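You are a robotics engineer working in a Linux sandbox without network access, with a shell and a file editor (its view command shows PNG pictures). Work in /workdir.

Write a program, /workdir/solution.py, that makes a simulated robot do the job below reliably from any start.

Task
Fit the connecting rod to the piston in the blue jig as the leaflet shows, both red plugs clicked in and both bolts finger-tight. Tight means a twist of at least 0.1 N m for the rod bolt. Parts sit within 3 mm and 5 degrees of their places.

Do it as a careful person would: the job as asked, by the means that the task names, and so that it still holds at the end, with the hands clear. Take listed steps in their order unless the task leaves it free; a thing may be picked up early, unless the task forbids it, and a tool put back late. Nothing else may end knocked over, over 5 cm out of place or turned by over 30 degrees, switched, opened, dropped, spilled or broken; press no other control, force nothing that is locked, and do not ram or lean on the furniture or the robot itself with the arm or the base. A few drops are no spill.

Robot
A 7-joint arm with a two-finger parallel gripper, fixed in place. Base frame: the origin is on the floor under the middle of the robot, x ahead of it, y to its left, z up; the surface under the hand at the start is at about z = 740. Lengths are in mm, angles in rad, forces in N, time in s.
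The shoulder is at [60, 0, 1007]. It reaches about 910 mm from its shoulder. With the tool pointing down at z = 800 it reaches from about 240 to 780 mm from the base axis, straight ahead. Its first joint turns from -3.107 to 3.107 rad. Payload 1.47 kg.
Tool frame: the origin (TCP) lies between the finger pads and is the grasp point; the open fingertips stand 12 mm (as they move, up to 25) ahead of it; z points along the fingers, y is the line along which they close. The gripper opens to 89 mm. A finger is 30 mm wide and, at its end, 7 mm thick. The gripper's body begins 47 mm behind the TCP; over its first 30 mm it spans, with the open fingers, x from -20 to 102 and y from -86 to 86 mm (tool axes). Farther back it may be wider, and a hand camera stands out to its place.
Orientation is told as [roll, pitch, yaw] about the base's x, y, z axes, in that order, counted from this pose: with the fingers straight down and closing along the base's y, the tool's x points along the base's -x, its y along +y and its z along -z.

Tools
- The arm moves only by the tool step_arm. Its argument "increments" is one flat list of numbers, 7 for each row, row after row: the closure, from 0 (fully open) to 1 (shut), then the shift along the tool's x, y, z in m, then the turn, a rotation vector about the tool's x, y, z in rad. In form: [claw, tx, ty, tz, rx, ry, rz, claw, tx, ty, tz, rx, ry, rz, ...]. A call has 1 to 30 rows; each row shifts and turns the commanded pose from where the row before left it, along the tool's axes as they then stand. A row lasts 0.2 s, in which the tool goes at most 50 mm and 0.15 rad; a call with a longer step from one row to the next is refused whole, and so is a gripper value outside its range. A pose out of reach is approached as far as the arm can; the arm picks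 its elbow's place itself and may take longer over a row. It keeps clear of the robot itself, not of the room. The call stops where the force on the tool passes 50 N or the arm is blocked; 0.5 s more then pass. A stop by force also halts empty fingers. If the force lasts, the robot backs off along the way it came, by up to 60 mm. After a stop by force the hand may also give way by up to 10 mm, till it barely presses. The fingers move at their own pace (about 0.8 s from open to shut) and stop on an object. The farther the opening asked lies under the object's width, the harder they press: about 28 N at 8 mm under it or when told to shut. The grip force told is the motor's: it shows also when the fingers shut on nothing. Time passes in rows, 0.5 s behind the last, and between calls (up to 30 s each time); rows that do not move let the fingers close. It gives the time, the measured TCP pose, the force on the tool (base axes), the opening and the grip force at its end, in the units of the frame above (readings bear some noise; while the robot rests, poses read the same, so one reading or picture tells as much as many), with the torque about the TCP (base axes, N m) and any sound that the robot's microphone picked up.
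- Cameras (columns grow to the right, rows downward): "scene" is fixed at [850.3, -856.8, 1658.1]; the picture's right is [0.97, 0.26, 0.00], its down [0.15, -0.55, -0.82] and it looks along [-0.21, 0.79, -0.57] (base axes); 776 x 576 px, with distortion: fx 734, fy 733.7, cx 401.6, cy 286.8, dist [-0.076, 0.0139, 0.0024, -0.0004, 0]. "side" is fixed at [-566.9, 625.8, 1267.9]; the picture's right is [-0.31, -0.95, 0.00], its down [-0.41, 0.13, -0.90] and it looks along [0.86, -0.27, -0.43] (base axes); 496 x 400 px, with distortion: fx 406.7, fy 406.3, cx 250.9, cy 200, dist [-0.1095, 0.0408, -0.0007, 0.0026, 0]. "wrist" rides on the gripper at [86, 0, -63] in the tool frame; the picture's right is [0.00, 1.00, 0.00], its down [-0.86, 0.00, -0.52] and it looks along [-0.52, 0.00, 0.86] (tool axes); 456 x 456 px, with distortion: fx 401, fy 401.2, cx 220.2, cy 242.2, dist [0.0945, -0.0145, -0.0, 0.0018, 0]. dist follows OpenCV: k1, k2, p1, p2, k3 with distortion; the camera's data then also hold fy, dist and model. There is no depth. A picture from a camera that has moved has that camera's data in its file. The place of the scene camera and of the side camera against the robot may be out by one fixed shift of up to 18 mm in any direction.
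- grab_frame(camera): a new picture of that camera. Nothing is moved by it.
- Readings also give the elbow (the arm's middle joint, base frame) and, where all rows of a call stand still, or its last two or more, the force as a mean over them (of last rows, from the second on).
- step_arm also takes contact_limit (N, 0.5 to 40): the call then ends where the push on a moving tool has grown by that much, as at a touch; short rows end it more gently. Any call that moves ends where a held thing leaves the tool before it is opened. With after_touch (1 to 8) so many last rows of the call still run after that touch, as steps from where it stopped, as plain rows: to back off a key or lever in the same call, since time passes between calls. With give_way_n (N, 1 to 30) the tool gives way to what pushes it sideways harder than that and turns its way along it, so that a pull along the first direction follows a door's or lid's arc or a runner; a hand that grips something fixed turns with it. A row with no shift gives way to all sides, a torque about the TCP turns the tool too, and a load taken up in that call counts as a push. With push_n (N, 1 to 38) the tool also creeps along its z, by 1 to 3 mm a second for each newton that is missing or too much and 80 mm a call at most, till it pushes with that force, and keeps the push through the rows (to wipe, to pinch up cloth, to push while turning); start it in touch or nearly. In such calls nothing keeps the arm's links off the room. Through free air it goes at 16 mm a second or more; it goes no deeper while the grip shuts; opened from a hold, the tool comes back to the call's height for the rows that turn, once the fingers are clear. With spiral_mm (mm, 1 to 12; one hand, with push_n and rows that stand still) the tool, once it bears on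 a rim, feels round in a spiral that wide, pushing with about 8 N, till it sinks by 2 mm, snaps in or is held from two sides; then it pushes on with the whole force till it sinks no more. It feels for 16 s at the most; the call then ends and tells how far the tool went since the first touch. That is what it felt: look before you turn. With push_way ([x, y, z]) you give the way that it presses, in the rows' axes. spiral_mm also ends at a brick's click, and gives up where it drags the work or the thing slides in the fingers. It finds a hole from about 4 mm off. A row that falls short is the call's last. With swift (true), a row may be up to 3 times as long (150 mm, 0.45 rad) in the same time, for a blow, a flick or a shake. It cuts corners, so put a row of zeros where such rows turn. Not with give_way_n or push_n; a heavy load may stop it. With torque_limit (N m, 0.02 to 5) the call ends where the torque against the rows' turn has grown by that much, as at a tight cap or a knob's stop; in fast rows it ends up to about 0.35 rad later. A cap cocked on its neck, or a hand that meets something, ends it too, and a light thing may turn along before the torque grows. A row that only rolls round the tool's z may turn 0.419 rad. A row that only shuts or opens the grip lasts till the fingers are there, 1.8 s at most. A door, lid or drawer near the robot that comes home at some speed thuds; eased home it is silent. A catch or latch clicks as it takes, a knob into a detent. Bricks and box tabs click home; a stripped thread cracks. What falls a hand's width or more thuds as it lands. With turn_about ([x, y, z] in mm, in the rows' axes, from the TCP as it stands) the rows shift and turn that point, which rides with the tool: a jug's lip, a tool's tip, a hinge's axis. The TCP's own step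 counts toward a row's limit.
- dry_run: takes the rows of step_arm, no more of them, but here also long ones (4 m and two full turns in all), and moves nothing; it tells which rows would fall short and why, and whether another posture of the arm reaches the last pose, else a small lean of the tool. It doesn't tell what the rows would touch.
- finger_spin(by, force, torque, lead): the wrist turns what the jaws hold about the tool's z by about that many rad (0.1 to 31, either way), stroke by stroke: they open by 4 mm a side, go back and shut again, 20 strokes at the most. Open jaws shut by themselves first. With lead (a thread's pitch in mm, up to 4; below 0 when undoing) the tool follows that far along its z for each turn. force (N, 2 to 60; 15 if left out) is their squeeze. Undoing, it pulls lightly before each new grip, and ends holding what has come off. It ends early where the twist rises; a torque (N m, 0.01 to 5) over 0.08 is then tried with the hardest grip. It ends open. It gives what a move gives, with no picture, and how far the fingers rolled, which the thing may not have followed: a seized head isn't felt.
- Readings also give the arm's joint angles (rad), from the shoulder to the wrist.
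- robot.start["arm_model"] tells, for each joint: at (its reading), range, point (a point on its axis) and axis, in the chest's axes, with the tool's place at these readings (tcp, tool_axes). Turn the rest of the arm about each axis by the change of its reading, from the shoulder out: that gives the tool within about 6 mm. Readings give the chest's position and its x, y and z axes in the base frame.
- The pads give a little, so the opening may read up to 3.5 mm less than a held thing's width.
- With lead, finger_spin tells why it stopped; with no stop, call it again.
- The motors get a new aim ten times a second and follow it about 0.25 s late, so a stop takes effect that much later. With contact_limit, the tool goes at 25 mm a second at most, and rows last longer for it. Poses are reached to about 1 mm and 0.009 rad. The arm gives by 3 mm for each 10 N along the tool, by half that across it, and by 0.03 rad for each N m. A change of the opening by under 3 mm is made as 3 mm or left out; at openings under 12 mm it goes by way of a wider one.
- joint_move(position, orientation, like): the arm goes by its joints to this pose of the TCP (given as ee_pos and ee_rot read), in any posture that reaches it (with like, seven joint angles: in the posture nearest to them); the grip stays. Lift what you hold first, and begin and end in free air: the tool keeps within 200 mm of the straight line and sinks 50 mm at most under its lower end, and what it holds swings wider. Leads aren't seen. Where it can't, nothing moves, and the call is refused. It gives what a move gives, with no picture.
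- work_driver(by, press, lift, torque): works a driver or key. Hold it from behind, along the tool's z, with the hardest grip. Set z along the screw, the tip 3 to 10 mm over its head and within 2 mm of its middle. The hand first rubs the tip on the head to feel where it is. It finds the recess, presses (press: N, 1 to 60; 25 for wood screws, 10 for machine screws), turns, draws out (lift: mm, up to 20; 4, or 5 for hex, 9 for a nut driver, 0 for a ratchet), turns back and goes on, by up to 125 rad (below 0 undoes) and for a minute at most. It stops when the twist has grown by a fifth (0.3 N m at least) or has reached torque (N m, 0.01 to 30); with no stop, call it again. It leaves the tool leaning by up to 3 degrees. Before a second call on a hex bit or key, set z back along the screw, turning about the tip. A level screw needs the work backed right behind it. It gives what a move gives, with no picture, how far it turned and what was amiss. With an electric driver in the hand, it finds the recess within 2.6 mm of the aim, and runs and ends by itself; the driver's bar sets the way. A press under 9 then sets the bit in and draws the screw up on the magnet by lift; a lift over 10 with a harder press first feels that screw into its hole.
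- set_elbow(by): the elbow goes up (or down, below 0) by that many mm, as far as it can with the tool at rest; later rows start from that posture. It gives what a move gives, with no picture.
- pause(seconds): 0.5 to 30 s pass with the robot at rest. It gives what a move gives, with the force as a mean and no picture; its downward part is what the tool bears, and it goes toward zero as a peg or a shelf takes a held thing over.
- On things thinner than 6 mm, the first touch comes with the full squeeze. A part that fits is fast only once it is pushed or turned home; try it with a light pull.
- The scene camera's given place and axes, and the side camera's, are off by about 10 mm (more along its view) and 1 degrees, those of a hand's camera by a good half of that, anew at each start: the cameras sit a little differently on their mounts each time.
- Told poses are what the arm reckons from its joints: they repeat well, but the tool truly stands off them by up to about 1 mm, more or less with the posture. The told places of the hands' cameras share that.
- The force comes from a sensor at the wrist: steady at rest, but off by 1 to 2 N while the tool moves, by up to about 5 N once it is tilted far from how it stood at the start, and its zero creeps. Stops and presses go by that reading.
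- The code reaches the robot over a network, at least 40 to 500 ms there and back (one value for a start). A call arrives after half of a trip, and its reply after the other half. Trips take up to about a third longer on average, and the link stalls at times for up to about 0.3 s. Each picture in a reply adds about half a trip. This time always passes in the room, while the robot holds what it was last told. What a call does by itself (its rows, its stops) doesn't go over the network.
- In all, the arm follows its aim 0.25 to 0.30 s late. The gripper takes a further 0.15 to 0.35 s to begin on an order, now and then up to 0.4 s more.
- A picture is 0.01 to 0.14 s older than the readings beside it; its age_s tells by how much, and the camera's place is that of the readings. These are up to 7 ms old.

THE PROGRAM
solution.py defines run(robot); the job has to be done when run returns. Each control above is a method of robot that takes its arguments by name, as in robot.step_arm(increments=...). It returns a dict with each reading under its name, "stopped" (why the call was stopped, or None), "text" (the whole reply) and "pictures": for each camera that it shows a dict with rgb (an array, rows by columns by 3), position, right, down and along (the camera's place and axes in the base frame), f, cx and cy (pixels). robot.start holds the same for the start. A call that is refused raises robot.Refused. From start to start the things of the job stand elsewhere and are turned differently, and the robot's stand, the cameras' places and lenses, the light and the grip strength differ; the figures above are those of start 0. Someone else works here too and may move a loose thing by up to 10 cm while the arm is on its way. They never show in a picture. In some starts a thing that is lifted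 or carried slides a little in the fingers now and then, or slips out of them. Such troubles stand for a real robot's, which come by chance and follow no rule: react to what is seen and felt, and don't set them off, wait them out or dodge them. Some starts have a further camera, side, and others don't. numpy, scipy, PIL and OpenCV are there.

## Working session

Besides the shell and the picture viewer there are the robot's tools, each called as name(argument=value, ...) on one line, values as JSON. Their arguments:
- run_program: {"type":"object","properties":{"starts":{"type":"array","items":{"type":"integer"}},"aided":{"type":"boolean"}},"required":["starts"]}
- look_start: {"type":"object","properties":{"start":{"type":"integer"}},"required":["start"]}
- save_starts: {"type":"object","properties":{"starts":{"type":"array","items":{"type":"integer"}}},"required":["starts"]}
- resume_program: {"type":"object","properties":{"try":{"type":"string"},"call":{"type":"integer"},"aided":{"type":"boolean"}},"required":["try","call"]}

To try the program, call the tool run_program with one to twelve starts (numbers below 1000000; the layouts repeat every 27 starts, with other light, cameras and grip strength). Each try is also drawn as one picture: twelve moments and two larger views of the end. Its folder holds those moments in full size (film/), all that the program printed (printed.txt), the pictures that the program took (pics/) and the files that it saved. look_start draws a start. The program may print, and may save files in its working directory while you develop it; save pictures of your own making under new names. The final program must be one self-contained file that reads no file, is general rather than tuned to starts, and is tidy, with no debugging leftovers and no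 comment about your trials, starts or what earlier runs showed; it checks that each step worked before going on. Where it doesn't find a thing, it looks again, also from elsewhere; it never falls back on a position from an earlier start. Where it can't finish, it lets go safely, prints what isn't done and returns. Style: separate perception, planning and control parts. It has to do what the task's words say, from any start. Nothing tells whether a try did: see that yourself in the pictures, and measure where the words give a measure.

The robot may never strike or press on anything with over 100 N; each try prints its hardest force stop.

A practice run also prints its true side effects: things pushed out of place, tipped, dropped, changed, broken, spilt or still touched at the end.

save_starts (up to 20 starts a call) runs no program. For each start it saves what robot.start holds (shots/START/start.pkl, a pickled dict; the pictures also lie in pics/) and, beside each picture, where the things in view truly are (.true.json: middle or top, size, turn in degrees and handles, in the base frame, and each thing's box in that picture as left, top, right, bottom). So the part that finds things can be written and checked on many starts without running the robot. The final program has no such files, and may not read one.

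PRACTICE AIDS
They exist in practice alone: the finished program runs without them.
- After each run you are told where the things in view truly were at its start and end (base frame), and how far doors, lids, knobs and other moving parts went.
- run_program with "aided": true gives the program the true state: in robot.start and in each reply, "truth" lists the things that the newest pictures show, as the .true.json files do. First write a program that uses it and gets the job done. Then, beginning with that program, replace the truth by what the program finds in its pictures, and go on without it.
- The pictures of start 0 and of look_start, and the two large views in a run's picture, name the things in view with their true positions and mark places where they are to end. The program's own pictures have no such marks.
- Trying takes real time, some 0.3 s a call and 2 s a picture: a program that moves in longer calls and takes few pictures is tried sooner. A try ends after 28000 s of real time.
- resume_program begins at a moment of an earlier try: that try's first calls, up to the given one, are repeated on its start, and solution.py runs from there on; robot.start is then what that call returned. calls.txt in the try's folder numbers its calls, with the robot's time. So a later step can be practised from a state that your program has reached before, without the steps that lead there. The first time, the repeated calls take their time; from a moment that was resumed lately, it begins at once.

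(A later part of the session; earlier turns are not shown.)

```bash
cd /workdir && sed -n '/== rear bolt/,$p' runs/070_start149/log.txt | cut -c1-200; cat roll.py
```

```text
== rear bolt 0.0 [c468 p96] clock 938 real 969 cpu 175
  confirm True bolt [-179.7 -145.1    8.4] lying 0.60 by 0.1 mm 0.1 deg [c475 p98]
  plan ('[-201.3 -150.2   29. ] tilt 8 lean 0 cam 13', 'w 13.6 op 21', '') 1s
  picked op 12.9 refit 0.7 mm 0.1 deg [c485 p100]
  carried [ 17.8  36.5 252. ] tilt 75 lean -0 cam 0 gap 8 op 21.6 [c489 p100]
  pads 0.46 [0.4 0.2] 0.0 deg  p101
  jig seen [-0.4  0.8 -0.3]
  true_up 1.3 0.005 -> 0.5 0.007
  touch 4 [ 17.9  36.8 280.3] F[-0.6  1.1  0.5] op 13.1 the force on the tool changed by as much as w to go 14.3 [c493 p101]
  advanced short 28.3 [ 17.9  36.8 280.3] F[-0.6  1.1  0.5] op 13.1 the force on the tool changed by as much as w [c493 p101]
  spiral 5 3 moved [-1.1 -0.6 -2.3] [ 16.8  36.2 278. ] F[-0.6  0.8  4.6] op 12.9  [c494 p101]
  pads 0.49 [-0.  -5.7] 12.9 deg  p102
  carried [ 20.   37.  247.3] tilt 88 lean 0 cam -1 gap 8 op 21.6 [c499 p102]
  pads 0.56 [-1.1 -0.8] 6.9 deg  p103
  carried [ 22.8  37.  243.6] tilt 95 lean 0 cam -179 gap 8 op 21.6 [c502 p103]
  jig seen [-1.   0.7  0.5]
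  touch 4 [ 21.8  37.9 272.2] F[-0.3  0.8  0.3] op 12.9 the force on the tool changed by as much as w to go 14.1 [c505 p104]
  advanced short 28.1 [ 21.8  37.9 272.2] F[-0.3  0.8  0.3] op 12.9 the force on the tool changed by as much as w [c505 p104]
  spiral 5 3 moved [  2.4  -1.3 -32. ] [ 24.2  36.6 240.2] F[-0.3  0.9  2.3] op 12.9 it sank and bears again, or is held from two  [c506 p104]
  pads 0.51 [0.8 1.2] -3.7 deg  p105
  left [ 68.4  36.5 235.9] F[-0.2  0.6  0.1] op 22.1  [c510 p105]
  check 0.54 [-0.2 -0.3  4.5] r[-0.3 -0.  -0. ]  [c522 p107]
  jig seen [-0.1 -0.5  0.2]
  advanced short -0.2 [  0.1  35.4 252.8] F[-0.3  0.1  0.1] op 22.1  [c528 p108]
  stroke False q7 2.01 [  0.1  35.8 252.6] F[-0.1  0.1 -0. ] op 21.2  4.0 s real 11
  stroke False q7 2.08 [  0.2  35.2 253. ] F[0.1 0.2 0.1] op 22.3  4.4 s real 12
  stroke False q7 2.09 [  0.1  35.1 252.6] F[0.3 0.3 0.4] op 22.1  4.3 s real 12
  stroke False q7 2.08 [ -0.1  35.5 252.9] F[0.2 0.4 0.4] op 22.1  4.7 s real 15
  stroke False q7 2.08 [ -0.6  35.6 252.7] F[0.4 0.1 0.5] op 22.3  4.5 s real 13
  stroke False q7 2.10 [  0.2  35.7 252.7] F[0.4 0.1 0.2] op 21.2  4.3 s real 12
  stroke True q7 -1.51 [  0.3  36.4 252.3] F[0.3 0.4 0.3] op 21.2  3.2 s real 7
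  stroke True q7 -1.47 [  0.4  36.6 252.3] F[0.2 0.3 0.2] op 22.1  2.7 s real 5
  screw True None [  0.6  36.7 252.1] F[0.2 0.2 0.2] op 22.1  [c547 p108]
  check 0.56 [ 0.3 -0.4  0.1] r[-0.2  0.2  0. ]  [c555 p110]
== front bolt 0.0 [c555 p110] clock 1134 real 1265 cpu 182
  confirm True bolt [-110.5 -100.4    9.4] z[ 0.94 -0.29 -0.18] 0.56 by 0.4 mm 0.7 deg [c564 p112]
  plan ('[ -89.9 -106.7   28.8] tilt 55 lean -0 cam 163', 'w 13.6 op 27', '') 2s
  true_up 1.7 0.004 -> 0.3 0.007
  picked op 12.9 refit 1.6 mm 1.5 deg [c580 p114]
  carried [ 21.6 -49.  244.1] tilt 47 lean -0 cam -30 gap 8 op 21.6 [c584 p114]
  pads 0.66 [-0.4 -0.3] 0.0 deg  p115
  jig seen [-0.1  0.2 -0.4]
  advanced short 0.3 [ 21.7 -49.3 243.4] F[ 0.2  0.5 -0. ] op 12.9  [c588 p115]
  left [ 50.  -65.1 274.3] F[ 0.   0.3 -0.1] op 22.1  [c590 p115]
  check 0.55 [ 1.  -0.7  5.6] r[-0.6  0.4  0. ]  [c597 p117]
  jig seen [ 0.3 -0.4  0.3]
  advanced short -0.4 [  0.  -36.  252.6] F[0.  0.1 0.1] op 22.1  [c603 p118]
  stroke False q7 2.08 [ -0.2 -36.5 253.1] F[-0.2  0.5  0.3] op 22.3  4.5 s real 12
  stroke False q7 2.10 [  0.  -36.6 252.3] F[ 0.1  0.4 -0.1] op 22.3  4.3 s real 10
  stroke False q7 2.09 [  0.2 -36.3 253.1] F[0.  0.  0.1] op 22.3  4.7 s real 11
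  stroke False q7 2.09 [  0.1 -36.5 252.9] F[-0.1  0.2  0.2] op 22.3  4.9 s real 14
  stroke False q7 2.08 [  0.3 -36.5 252.6] F[ 0.1  0.4 -0.1] op 22.3  4.8 s real 13
  stroke True q7 2.02 [ -0.3 -36.4 251.6] F[0.  0.4 0.1] op 22.3  4.7 s real 11
  stroke True q7 0.03 [  0.  -36.3 251.8] F[-0.   0.4  0.2] op 22.3  2.8 s real 6
  screw True None [ -0.  -36.2 251.9] F[0.1 0.1 0.3] op 22.3  [c620 p118]
  check 0.57 [-0.4 -0.3  0.2] r[-0.1 -0.2 -0. ]  [c628 p120]
end [c629 p120] clock 1310 real 1449 cpu 190
# roll.py RUN.. : true tilt of the lower shell after each step
import sys,glob,pickle,re,numpy as np
for a in sys.argv[1:]:
  for f in sorted(glob.glob(f'/workdir/runs/{a}*/shots.pkl')):
    try: d=pickle.load(open(f,'rb')); log=open(f.replace('shots.pkl','log.txt')).read()
    except Exception: continue
    J=d['jig']; steps=[(int(c),n) for n,c in re.findall(r'== (.*?) [\d.]+ \[c(\d+)',log)]; out={}
    for s in d['shots']:
        step=[n for c,n in steps if c<s['call']]
        for t in s['truth'] or []:
            p=(np.array(t['centre'])-J[:3,3])@J[:3,:3]
            if step and t['name']=='bearing shell' and abs(p[0])<10 and abs(p[1])<10 and 170<p[2]<216:
                v=t['tilt'] if p[2]<196 else 180-t['tilt']; l=out.setdefault(step[-1].replace(' shell','').replace(' bolt',''),[])
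                if (p[2]<196 or len(step)>9) and l[-1:]!=[v]: l.append(v)
    if out: print(f.split('/')[-2],' | '.join('%s %s'%(k,' '.join(map(str,v))) for k,v in out.items()))
```

```bash
cd /workdir && awk 'NR>=448 && NR<=549' runs/070_start149/calls.txt | cut -c1-90 | awk '{printf "%s | ", $0} NR%2==0{print ""}' | cut -c1-200; for f in runs/0[5-7]*/log.txt; do echo "$(echo $f | cut -d/ -f2) $(sed -n '/== rear bolt/,$p' $f | grep -E 'carried|advanced|spiral|== ' | sed -E 's/.*advanced short ([-0-9.]*).*/a\1/; s/.*spiral.*/SP/; s/.*carried.*tilt ([0-9]*).*/t\1/; s/==.*/|/' | tr '\n' ' ')"; done | grep -v '^[^ ]* $' | cut -c1-170
```

```text
448 906.2 s step_arm | 449 906.3 s grab_frame | 
450 909.3 s step_arm | 451 913.2 s step_arm | 
452 914.5 s step_arm | 453 917.6 s step_arm | 
454 920.2 s joint_move | 455 921.3 s step_arm | 
456 921.4 s grab_frame | 457 923.9 s joint_move | 
458 926.3 s joint_move | 459 927.4 s step_arm | 
460 927.5 s grab_frame | 461 929.2 s joint_move | 
462 930.2 s step_arm | 463 930.3 s grab_frame | 
464 933.1 s joint_move | 465 935.6 s joint_move | 
466 937.1 s joint_move | 467 938.1 s step_arm | 
468 938.2 s grab_frame | 469 941.0 s joint_move | 
470 943.3 s joint_move | 471 944.3 s step_arm | 
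472 944.4 s grab_frame | 473 947.7 s joint_move | 
474 948.7 s step_arm | 475 948.8 s grab_frame | 
476 953.3 s step_arm | 477 955.2 s joint_move | 
478 957.0 s joint_move | 479 958.0 s step_arm | 
480 958.1 s grab_frame | 481 962.1 s step_arm | 
482 963.1 s step_arm | 483 963.2 s grab_frame | 
484 964.9 s step_arm | 485 968.0 s step_arm | 
486 970.1 s joint_move | 487 971.9 s joint_move | 
488 978.5 s step_arm | 489 980.4 s step_arm | 
490 981.5 s step_arm | 491 981.5 s grab_frame | 
492 983.0 s step_arm | 493 985.1 s step_arm | 
494 1002.4 s step_arm | 495 1003.4 s step_arm | 
496 1003.5 s grab_frame | 497 1005.4 s step_arm | 
498 1006.8 s joint_move | 499 1009.0 s step_arm | 
500 1010.1 s step_arm | 501 1010.2 s grab_frame | 
502 1012.1 s step_arm | 503 1013.2 s step_arm | 
504 1013.2 s grab_frame | 505 1015.5 s step_arm | 
506 1022.7 s step_arm | 507 1023.7 s step_arm | 
508 1023.8 s grab_frame | 509 1025.2 s step_arm | 
510 1028.3 s step_arm | 511 1030.8 s step_arm | 
512 1033.5 s joint_move | 513 1036.2 s joint_move | 
514 1037.2 s step_arm | 515 1037.3 s grab_frame | 
516 1044.5 s step_arm | 517 1046.4 s step_arm | 
518 1049.0 s joint_move | 519 1051.6 s joint_move | 
520 1056.3 s step_arm | 521 1057.3 s step_arm | 
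522 1057.4 s grab_frame | 523 1060.3 s step_arm | 
524 1062.4 s joint_move | 525 1063.4 s step_arm | 
526 1063.5 s grab_frame | 527 1066.1 s step_arm | 
528 1069.1 s step_arm | 529 1071.0 s step_arm | 
530 1075.0 s step_arm | 531 1077.8 s step_arm | 
532 1082.2 s step_arm | 533 1084.9 s step_arm | 
534 1089.2 s step_arm | 535 1091.8 s step_arm | 
536 1096.5 s step_arm | 537 1099.3 s step_arm | 
538 1103.8 s step_arm | 539 1106.4 s step_arm | 
540 1110.7 s step_arm | 541 1113.6 s step_arm | 
542 1115.5 s step_arm | 543 1116.8 s step_arm | 
544 1117.6 s step_arm | 545 1119.2 s step_arm | 
546 1120.3 s step_arm | 547 1121.7 s step_arm | 
548 1124.2 s step_arm | 549 1126.8 s joint_move | 
050_start14 | a0.1 | t45 a0.4 a-0.1 
051_start17 | t7 a0.9 t30 a0.9 a0.3 | t3 a0.5 t30 a-0.3 a-0.7 
051_start20 | t90 a0.0 a-0.2 | | t89 t99 a-0.5 a-1.1 
051_start22 | t90 t95 a28.5 SP a-0.2 | t75 t80 a-1.0 a-0.3 
053_start22 | a0.4 | a-0.8 | a-1.0 | a-0.1 | a-0.2 | a-1.1 | a-0.5 
055_start22 | a0.4 | t75 t83 a-1.3 a-0.1 
056_start22 | a0.1 | t75 t81 a-2.6 a-0.2 
057_start10 | | t90 a-0.4 a0.4 | | | | | | | 
058_start64 | t90 a-0.5 a-0.2 | t4 a-0.6 t75 a1.2 a0.3 
058_start78 | t90 t96 a22.9 SP a-0.4 | t42 a-0.4 t30 t30 a-0.4 a0.2 
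058_start79 | | t90 t90 a-0.7 a-0.5 | t7 a2.1 | t30 a-0.0 a-0.4 
059_start107 | t75 a0.6 a-0.2 | t50 a-0.2 t75 t79 a1.2 a-0.5 
059_start109 | t1 a0.4 t8 a4.8 t30 a0.9 a-0.4 | t30 a-0.7 a-0.7 
059_start110 | t45 t45 a0.4 a-0.9 | t75 t83 a-0.7 a-0.9 
060_start111 | t89 a0.3 a-0.4 | t90 t97 a28.1 SP a-0.6 
060_start112 | t90 t97 a27.2 SP a-0.9 | t4 a0.0 t30 a-0.2 a-0.6 
060_start114 | t9 a0.1 t75 a0.3 a-0.6 | t17 a1.2 t30 t23 a-0.5 a-1.1 
060_start119 | t90 a-0.2 a-0.4 | t8 a-0.6 t30 a0.0 a0.0 
061_start113 | t21 a-0.7 t2 a5.4 t75 a-0.7 a-0.4 | t75 a29.0 SP a-0.3 
061_start115 | t8 a0.1 t75 a0.2 a0.0 | t6 a0.6 t75 t81 a0.6 a-0.2 
061_start116 | t7 a0.5 t75 a0.3 a-0.5 | t30 a-0.8 a-0.3 
069_start144 | t5 a-1.3 | | | t30 a29.3 SP a-0.1 | t75 a0.2 a-0.7 
069_start145 | t3 a-0.5 t90 a-0.7 a-0.8 | t75 a28.4 SP a-0.7 
069_start146 | t90 a0.2 a-0.3 | t8 a2.8 t75 a-0.4 a-0.7 
069_start147 | t1 a1.2 t75 t84 a-0.6 a0.1 | 
070_start148 | t75 a29.2 SP a-0.3 | t90 a-0.5 a0.0 
070_start149 | t75 a28.3 SP t88 t95 a28.1 SP a-0.2 | t47 a0.3 a-0.4 
070_start150 | t75 a27.8 SP t80 a28.7 SP t80 a16.6 SP a-0.6 | t30 a0.4 a-0.2 
070_start151 | t75 t81 a0.1 a-0.2 | t30 a0.4 a-0.2 
```

```bash
cd /workdir && sed -n '/== right plug/,/== left plug/p' runs/070_start150/log.txt | cut -c1-170; sed -n '/== rear bolt/,/== front/p' runs/070_start150/log.txt | grep -v stroke | cut -c1-170; cat src/p4_grasp.py | sed -n 60,172p
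```

```text
== right plug 0.0 [c242 p55] clock 620 real 948 cpu 314
  confirm True plug [ 274.9 -100.    26.8] z[-1.   -0.01 -0.  ] 0.46 by 0.4 mm 0.7 deg [c251 p57]
  plan ('[293.4 -99.8  46.9] tilt 7 lean -0 cam 1', 'w 15.5 op 28', '') 1s
  picked op 15.6 refit 0.5 mm 0.2 deg [c261 p59]
  !!! the plug cannot be brought to its place as it is held [c261 p59]
recover [293.5 -99.7  92.5] F[ 0.1  0.4 -0.2] op 15.6  [c261 p59]
touch 4 [294.1 -99.5  46.8] F[-0.2 -0.   0.7] op 15.6 the force on the tool changed by as much as w to go 5.0 [c264 p59]
advanced short -0.1 [294.1 -99.5  46.8] F[-0.2 -0.   0.7] op 15.6 the force on the tool changed by as much as w [c264 p59]
left [287.4 -99.4  91.6] F[ 0.4  0.1 -0.4] op 28.4  [c266 p59]
== right plug 0.5 [c266 p59] clock 677 real 989 cpu 316
  confirm True plug [ 275.8 -100.    27.2] z[-1.   -0.02 -0.  ] 0.48 by 0.5 mm 0.9 deg [c272 p61]
  confirm True plug [275.8 -99.8  27. ] z[-1.   -0.02 -0.  ] 0.47 by 0.3 mm 0.1 deg [c278 p63]
  plan ('[294.4 -99.4  47.1] tilt 7 lean -0 cam 1', 'w 15.5 op 28', '') 1s
  picked op 15.6 refit 0.4 mm 0.5 deg [c286 p65]
  !!! the plug cannot be brought to its place as it is held [c286 p65]
recover [294.9 -99.3  92.4] F[ 0.5  0.4 -0.2] op 15.6  [c286 p65]
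touch 4 [295.5 -98.9  47.2] F[ 0.  -0.   0.7] op 15.6 the force on the tool changed by as much as w to go 5.3 [c289 p65]
advanced short 0.1 [295.5 -98.9  47.2] F[ 0.  -0.   0.7] op 15.6 the force on the tool changed by as much as w [c289 p65]
left [289.8 -98.8  92.5] F[ 0.3  0.4 -0.1] op 28.4  [c291 p65]
== right plug 1.0 [c291 p65] clock 718 real 1026 cpu 318
  confirm True plug [277.2 -99.2  26.9] z[-1.   -0.04  0.  ] 0.50 by 0.3 mm 0.9 deg [c297 p67]
  plan ('[295.3 -92.6  49.1] tilt 16 lean -15 cam -176', 'w 15.5 op 28', '') 1s
  picked op 15.6 refit 0.2 mm 0.1 deg [c308 p69]
  route JJLLLL 4s
  carried [ 57.9 -22.2  66.7] tilt 75 lean 75 cam 173 gap 0 op 23.5 [c319 p69]
  pads 0.46 [0.2 0.1] -0.0 deg  p70
  jig seen [-0.6 -1.1  0.2]
  true_up 2.2 0.004 -> 0.2 0.004
  *** heard: snap [c324 p70]
  touch 8 [ 57.6 -23.3  66.8] F[0.9 0.7 0.6] op 15.6 the force on the tool changed by as much as w to go 6.2 [c324 p70]
  advanced short 0.1 [ 57.6 -23.3  66.8] F[0.9 0.7 0.6] op 15.6 the force on the tool changed by as much as w [c324 p70]
  left [ 55.1 -43.8  72.4] F[-0.2  0.6 -0.1] op 23.6  [c328 p70]
== left plug 0.0 [c328 p70] clock 796 real 1105 cpu 325
== rear bolt 0.0 [c653 p135] clock 1506 real 1777 cpu 384
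  confirm True bolt [-296.9 -106.    16. ] z[ 0.56 -0.75  0.35] 0.63 by 0.9 mm 0.8 deg [c662 p137]
  plan ('[-282.9 -117.    40.6] tilt 15 lean -14 cam 123', 'w 13.6 op 27', '') 1s
  picked op 13.2 refit 0.6 mm 0.1 deg [c672 p139]
  carried [ 17.6  36.5 252.1] tilt 75 lean -0 cam -0 gap 8 op 21.6 [c675 p139]
  pads 0.50 [0.2 0.1] 0.1 deg  p140
  jig seen [-0.6  0.2  0.1]
  touch 4 [ 16.6  36.6 280.3] F[ 0.1  0.2 -0.5] op 12.8 the force on the tool changed by as much as w to go 13.8 [c678 p140]
  advanced short 27.8 [ 16.6  36.6 280.3] F[ 0.1  0.2 -0.5] op 12.8 the force on the tool changed by as much as w [c678 p140]
  spiral 5 3 moved [-0.1 -2.  -0.7] [ 16.5  34.6 279.6] F[-0.8 -0.1  3.9] op 12.8  [c679 p140]
  pads 0.55 [-0.  -2.3] 5.1 deg  p141
  carried [ 18.6  36.1 250.2] tilt 80 lean -1 cam 3 gap 8 op 21.6 [c683 p141]
  pads 0.50 [-0.8 -0.5] 0.0 deg  p142
  jig seen [ 0.7 -0.7  0.1]
  true_up 2.2 0.004 -> 0.6 0.004
  touch 4 [ 19.   36.8 278.1] F[-0.   0.3 -0.3] op 12.8 the force on the tool changed by as much as w to go 14.7 [c687 p142]
  advanced short 28.7 [ 19.   36.8 278.1] F[-0.   0.3 -0.3] op 12.8 the force on the tool changed by as much as w [c687 p142]
  spiral 5 3 moved [ -0.1   0.2 -13. ] [ 18.9  37.  265.1] F[-0.  -0.2  2.1] op 12.8 it sank and bears again, or is held from two  [c688 p142]
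  pads 0.51 [1.3 0.8] -0.0 deg  p143
  carried [ 18.8  36.7 250.7] tilt 80 lean -0 cam 2 gap 8 op 21.6 [c692 p143]
  pads 0.51 [-0.6 -0.3] 0.0 deg  p144
  jig seen [0.4 0.  0.2]
  touch 4 [ 18.1  37.2 266.9] F[-0.2  0.6 -1.9] op 12.8 the force on the tool changed by as much as w to go 2.9 [c695 p144]
  advanced short 16.6 [ 18.1  37.2 266.9] F[-0.2  0.6 -1.9] op 12.8 the force on the tool changed by as much as w [c695 p144]
  spiral 5 3 moved [  0.8  -0.1 -20.4] [ 18.9  37.1 246.5] F[ 0.4 -0.1  1.8] op 13.2 it sank and bears again, or is held from two  [c696 p144]
  pads 0.45 [ 0.6 -0.9] 4.1 deg  p145
  left [ 61.6  36.8 253.3] F[ 0.1 -0.1 -0.8] op 22.0  [c700 p145]
  check 0.55 [-0.9  0.   5.1] r[-1.   0.6  0. ]  [c710 p147]
  jig seen [-0.3 -0.3 -0.4]
  advanced short -0.6 [ -0.3  36.7 251.7] F[ 0.6  0.7 -0.6] op 22.0  [c715 p148]
  screw True None [ -0.   36.7 251.7] F[ 0.5  0.5 -0.6] op 22.4  [c734 p148]
  check 0.61 [0.4 0.1 0.4] r[ 0.2  0.2 -0. ]  [c742 p150]
== front bolt 0.0 [c742 p150] clock 1706 real 2109 cpu 392

    def __init__(self, kind, T, way=-Z, runs=(45, 14), options=((0, 13, 0), (0, 7, 0.6), (0, 4, 1.2)), steepest=rad(66),
                 bias=0.0):
        self.kind, self.T, self.way, self.runs = kind, T, way, runs
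        self.options, self.steepest, self.bias = options, steepest, bias

    def short(self, gap):
        return shifted(self.T, -self.way * gap)


class Visit:
    """How the hand comes to a seat and leaves it.

    `tool` is its pose at the seat, `loaded` the pose clear of the seat with the part,
    `empty` that without it; each has its posture.
    """

    def __init__(self, hold, width, opening, gap, tool, loaded, empty):
        self.hold, self.width, self.opening, self.gap = hold, width, opening, gap
        (self.tool, self.q), (self.loaded, self.loaded_q), (self.empty, self.empty_q) = tool, loaded, empty

    def shift(self, by):
        self.tool, self.loaded, self.empty = (shifted(T, by) for T in (self.tool, self.loaded, self.empty))


class Station:
    """What each of the holds costs at a seat, in each of the part's like poses."""

    def __init__(self, space, seat, holds, alike=None):
        self.space, self.seat, self.holds = space, seat, holds
        self.alike = seat.kind.alike if alike is None else alike
        poses = (seat.T @ self.alike @ holds.T[:, None]).reshape(-1, 4, 4)
        widths = np.repeat(holds.width, len(self.alike))
        tilt = np.arccos(np.clip(-poses[:, 2, 2], -1, 1))
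        cost, self.option = np.full(len(poses), np.inf), np.zeros(len(poses), int)
        possible = (tilt < seat.steepest) & space.kinematics.in_reach(poses)
        for width in np.unique(widths):
            for number, (gap, spread, extra) in enumerate(seat.options):
                index = np.flatnonzero(possible & (widths == width) & (cost > extra + 0.3))
                found = extra + self._crowding(poses[index], gap, float(width), float(min(width + spread, 88)))
                better = found < cost[index]
                cost[index[better]], self.option[index[better]] = found[better], number
        poses[:, :3, 3] -= np.array(seat.options)[self.option, :1] * seat.way
        index = np.flatnonzero(np.isfinite(cost))
        self.q = np.zeros((len(poses), 7))
        self.q[index], strain = space.postures(poses[index])
        cost[index] += strain
        if seat.runs[0] > 100:
            ends = poses[index]
            ends[:, :3, 3] -= seat.runs[0] * seat.way
            q, reached = space.kinematics.refine(ends, self.q[index])
            cost[index] += 1.5 * (~reached | ~space.kinematics.within_limits(q) | (space.of_arm(q, 5) < 3))
        cost += 0.6 * tilt + 0.35 * tilt ** 2 + 0.6 * np.abs(poses[:, 2, 1])
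        self.poses, self.cost = poses, cost.reshape(len(holds), len(self.alike)) + np.reshape(seat.bias, (-1, 1))

    def _crowding(self, poses, gap, width, opening):
        cost, blade, body, runs = np.zeros(len(poses)), self.space.of_blades, self.space.of_bulk, self.seat.runs
        for clearance, back, jaws, least, ample, weight in (
                (blade, gap, opening, 0.6, 2.5, 0.25), (body, gap, opening, 2.4, 10, 0.07),
                (blade, gap, width, 0.6, 2.5, 0.2), (body, max(runs[-1], gap), width, 2.4, 8, 0.05),
                (body, runs[0], width, -np.inf, 5, 0.2)):
            index = np.flatnonzero(np.isfinite(cost))
            there = poses[index]
            there[:, :3, 3] -= back * self.seat.way
            found = clearance(there, jaws, ample)
            cost[index] += np.where(found > least, weight * (ample - found), np.inf)
        return cost

    @property
    def least(self):
        return self.cost.min(1)

    def visit(self, h):
        """The cheapest visit with hold h; None if its way in or out is barred, and then it is struck off."""
        variant = int(np.argmin(self.cost[h]))
        i = h * len(self.alike) + variant
        seat, tool, q, width = self.seat, self.poses[i], self.q[i], float(self.holds.width[h])
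        gap, spread, _ = seat.options[self.option[i]]
        opening = min(width + spread, 88)

        def first_free(space, jaws, shifts):
            ends = ((shifted(tool, by), space.line(q, tool, shifted(tool, by), jaws, least=1.5)) for by in shifts)
            return next((end for end in ends if end[1] is not None), None)

        loaded = first_free(self.space, width, [-seat.way * max(run - gap, 5) for run in seat.runs])
        beside = Space(self.space.kinematics, [*self.space.bodies, Body(seat.kind.mesh, seat.short(gap))])
        empty = loaded and first_free(beside if spread else self.space, opening,
                                      [way * length for length in (45, 22, 9) for way in (-tool[:3, 2], -seat.way, Z)])
        if empty:
            return Visit(self.alike[variant] @ self.holds.T[h], width, opening, gap, (tool, q), loaded, empty)
        self.cost[h, variant] = np.inf
        return None


def cheapest(stations, extra):
    """The least cost of one hold at all the stations, and its visit to each; or infinity and None."""
    for _ in range(120):
        total = extra + sum(station.least for station in stations)
        if not np.isfinite(total).any():
            break
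        h = int(np.argmin(total))
        visits = [station.visit(h) for station in stations]
        if all(visits):
            return total[h], visits
    return np.inf, None


def visit_with(space, seat, holds, alike=None):
    """The cheapest visit to the seat with any of the holds, or None."""
    _, visits = cheapest([Station(space, seat, holds, alike)], holds.cost)
    return visits and visits[0]
```

```bash
cd /workdir && for f in runs/0[3-7]*/log.txt; do sed -n '/== rear bolt/,$p' $f | grep -E 'carried|spiral|pads' | grep -B2 -A1 spiral | grep -v '^--' | sed -E 's/ +/ /g; s/F\[.*//; s/\[c[0-9]+ p[0-9]+\]//; s/gap.*//; s/true.*//' | tr '\n' ';' | sed 's/$/\n/' ; done | grep -v '^$' | cut -c1-260 | tail -24
```

```text
 pads 0.48 [-2.1 1.2] -7.2 deg p116; carried [ 18.2 36.6 253. ] tilt 67 lean 0 cam -179 ; spiral 6 3 moved [ -4.2 -3.5 -33.7] [ 13.9 33. 246.3] ; pads 0.62 [-0.2 0.1] -0.1 deg p123; pads 0.50 [0.6 0.7] -8.4 deg p155; carried [ 12.3 -49.3 247.4] tilt 68 lean 0 
 carried [-17.5 36.5 253. ] tilt 75 lean 0 cam 180 ; pads 0.46 [0.8 0.4] -0.0 deg ; spiral 5 3 moved [ 0.6 -0.6 -33.2] [-16.2 35. 248.7] ; pads 0.31 [-0.6 -2.5] 5.0 deg ;
 pads 0.52 [-0.3 -0.3] 5.1 deg ; carried [ 23.1 36.4 244.9] tilt 95 lean -0 cam 179 ; spiral 5 3 moved [ 1.7 -0.9 -32.1] [ 24.5 35.8 241.4] ; pads 0.47 [-0. -0.] 0.0 deg ;
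 pads 0.50 [-0.2 -1.4] 5.8 deg ; carried [ 20.1 24.6 250.6] tilt 96 lean 0 cam 153 ; spiral 5 3 moved [ 2.9 -1.7 -32.4] [ 22.4 23.2 240.8] ; pads 0.37 [0.5 0.3] 0.0 deg ;
 pads 0.47 [ 0.8 -1.8] 7.7 deg ; carried [ 21. -24.6 246.9] tilt 97 lean 0 cam -148 ; spiral 5 3 moved [ 1.9 -0.3 -32.4] [ 22.6 -24.7 242.4] ; pads 0.43 [0.1 0.1] -0.0 deg ;
 pads 0.53 [ 0.8 -2.1] 7.2 deg ; carried [ 23.6 37.3 245.6] tilt 97 lean 1 cam -176 ; spiral 5 3 moved [ -0.8 -0.6 -32.1] [ 23.2 36.5 241. ] ; pads 0.51 [-0.6 -0.4] 0.1 deg ;
 carried [ 15.6 -27.5 253.2] tilt 75 lean 0 cam -150 ; pads 0.50 [0.5 0.6] -0.0 deg ; spiral 5 3 moved [ -0.4 0.3 -32.3] [ 16.2 -26.6 249.3] ; pads 0.47 [-0.2 -0.2] 0.0 deg ;
 carried [ 19.1 36.5 251.3] tilt 30 lean 0 cam 0 ; pads 0.49 [-0.3 -0.2] -0.1 deg p177; spiral 5 3 moved [ -0.5 0.6 -32.1] [ 18.9 37. 248.2] ; pads 0.39 [0.1 0.1] -0.0 deg p178;
 carried [-16.7 -32. 252.6] tilt 75 lean -0 cam 165 ; pads 0.48 [0.3 0.1] -0.1 deg p145; spiral 5 3 moved [ -0.1 0.2 -33.5] [-16.1 -31.8 247.9] ; pads 0.34 [-1.7 -1.1] 0.1 deg p146;
 carried [-17.7 36.5 252.8] tilt 75 lean 0 cam -0 ; pads 0.55 [0.5 0.6] -0.0 deg p165; spiral 5 3 moved [ 0.9 0.5 -32.5] [-16.4 36.6 249.2] ; pads 0.56 [-0.5 -0.6] 0.1 deg p166;
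 carried [ 17.8 36.5 252. ] tilt 75 lean -0 cam 0 ; pads 0.46 [0.4 0.2] 0.0 deg p101; spiral 5 3 moved [-1.1 -0.6 -2.3] [ 16.8 36.2 278. ] ; pads 0.49 [-0. -5.7] 12.9 deg p102; pads 0.56 [-1.1 -0.8] 6.9 deg p103; carried [ 22.8 37. 243.6] tilt 95 lean 0 cam -1
 carried [ 17.6 36.5 252.1] tilt 75 lean -0 cam -0 ; pads 0.50 [0.2 0.1] 0.1 deg p140; spiral 5 3 moved [-0.1 -2. -0.7] [ 16.5 34.6 279.6] ; pads 0.55 [-0. -2.3] 5.1 deg p141; carried [ 18.6 36.1 250.2] tilt 80 lean -1 cam 3 ; pads 0.50 [-0.8 -0.5] 0.0 deg p14
```

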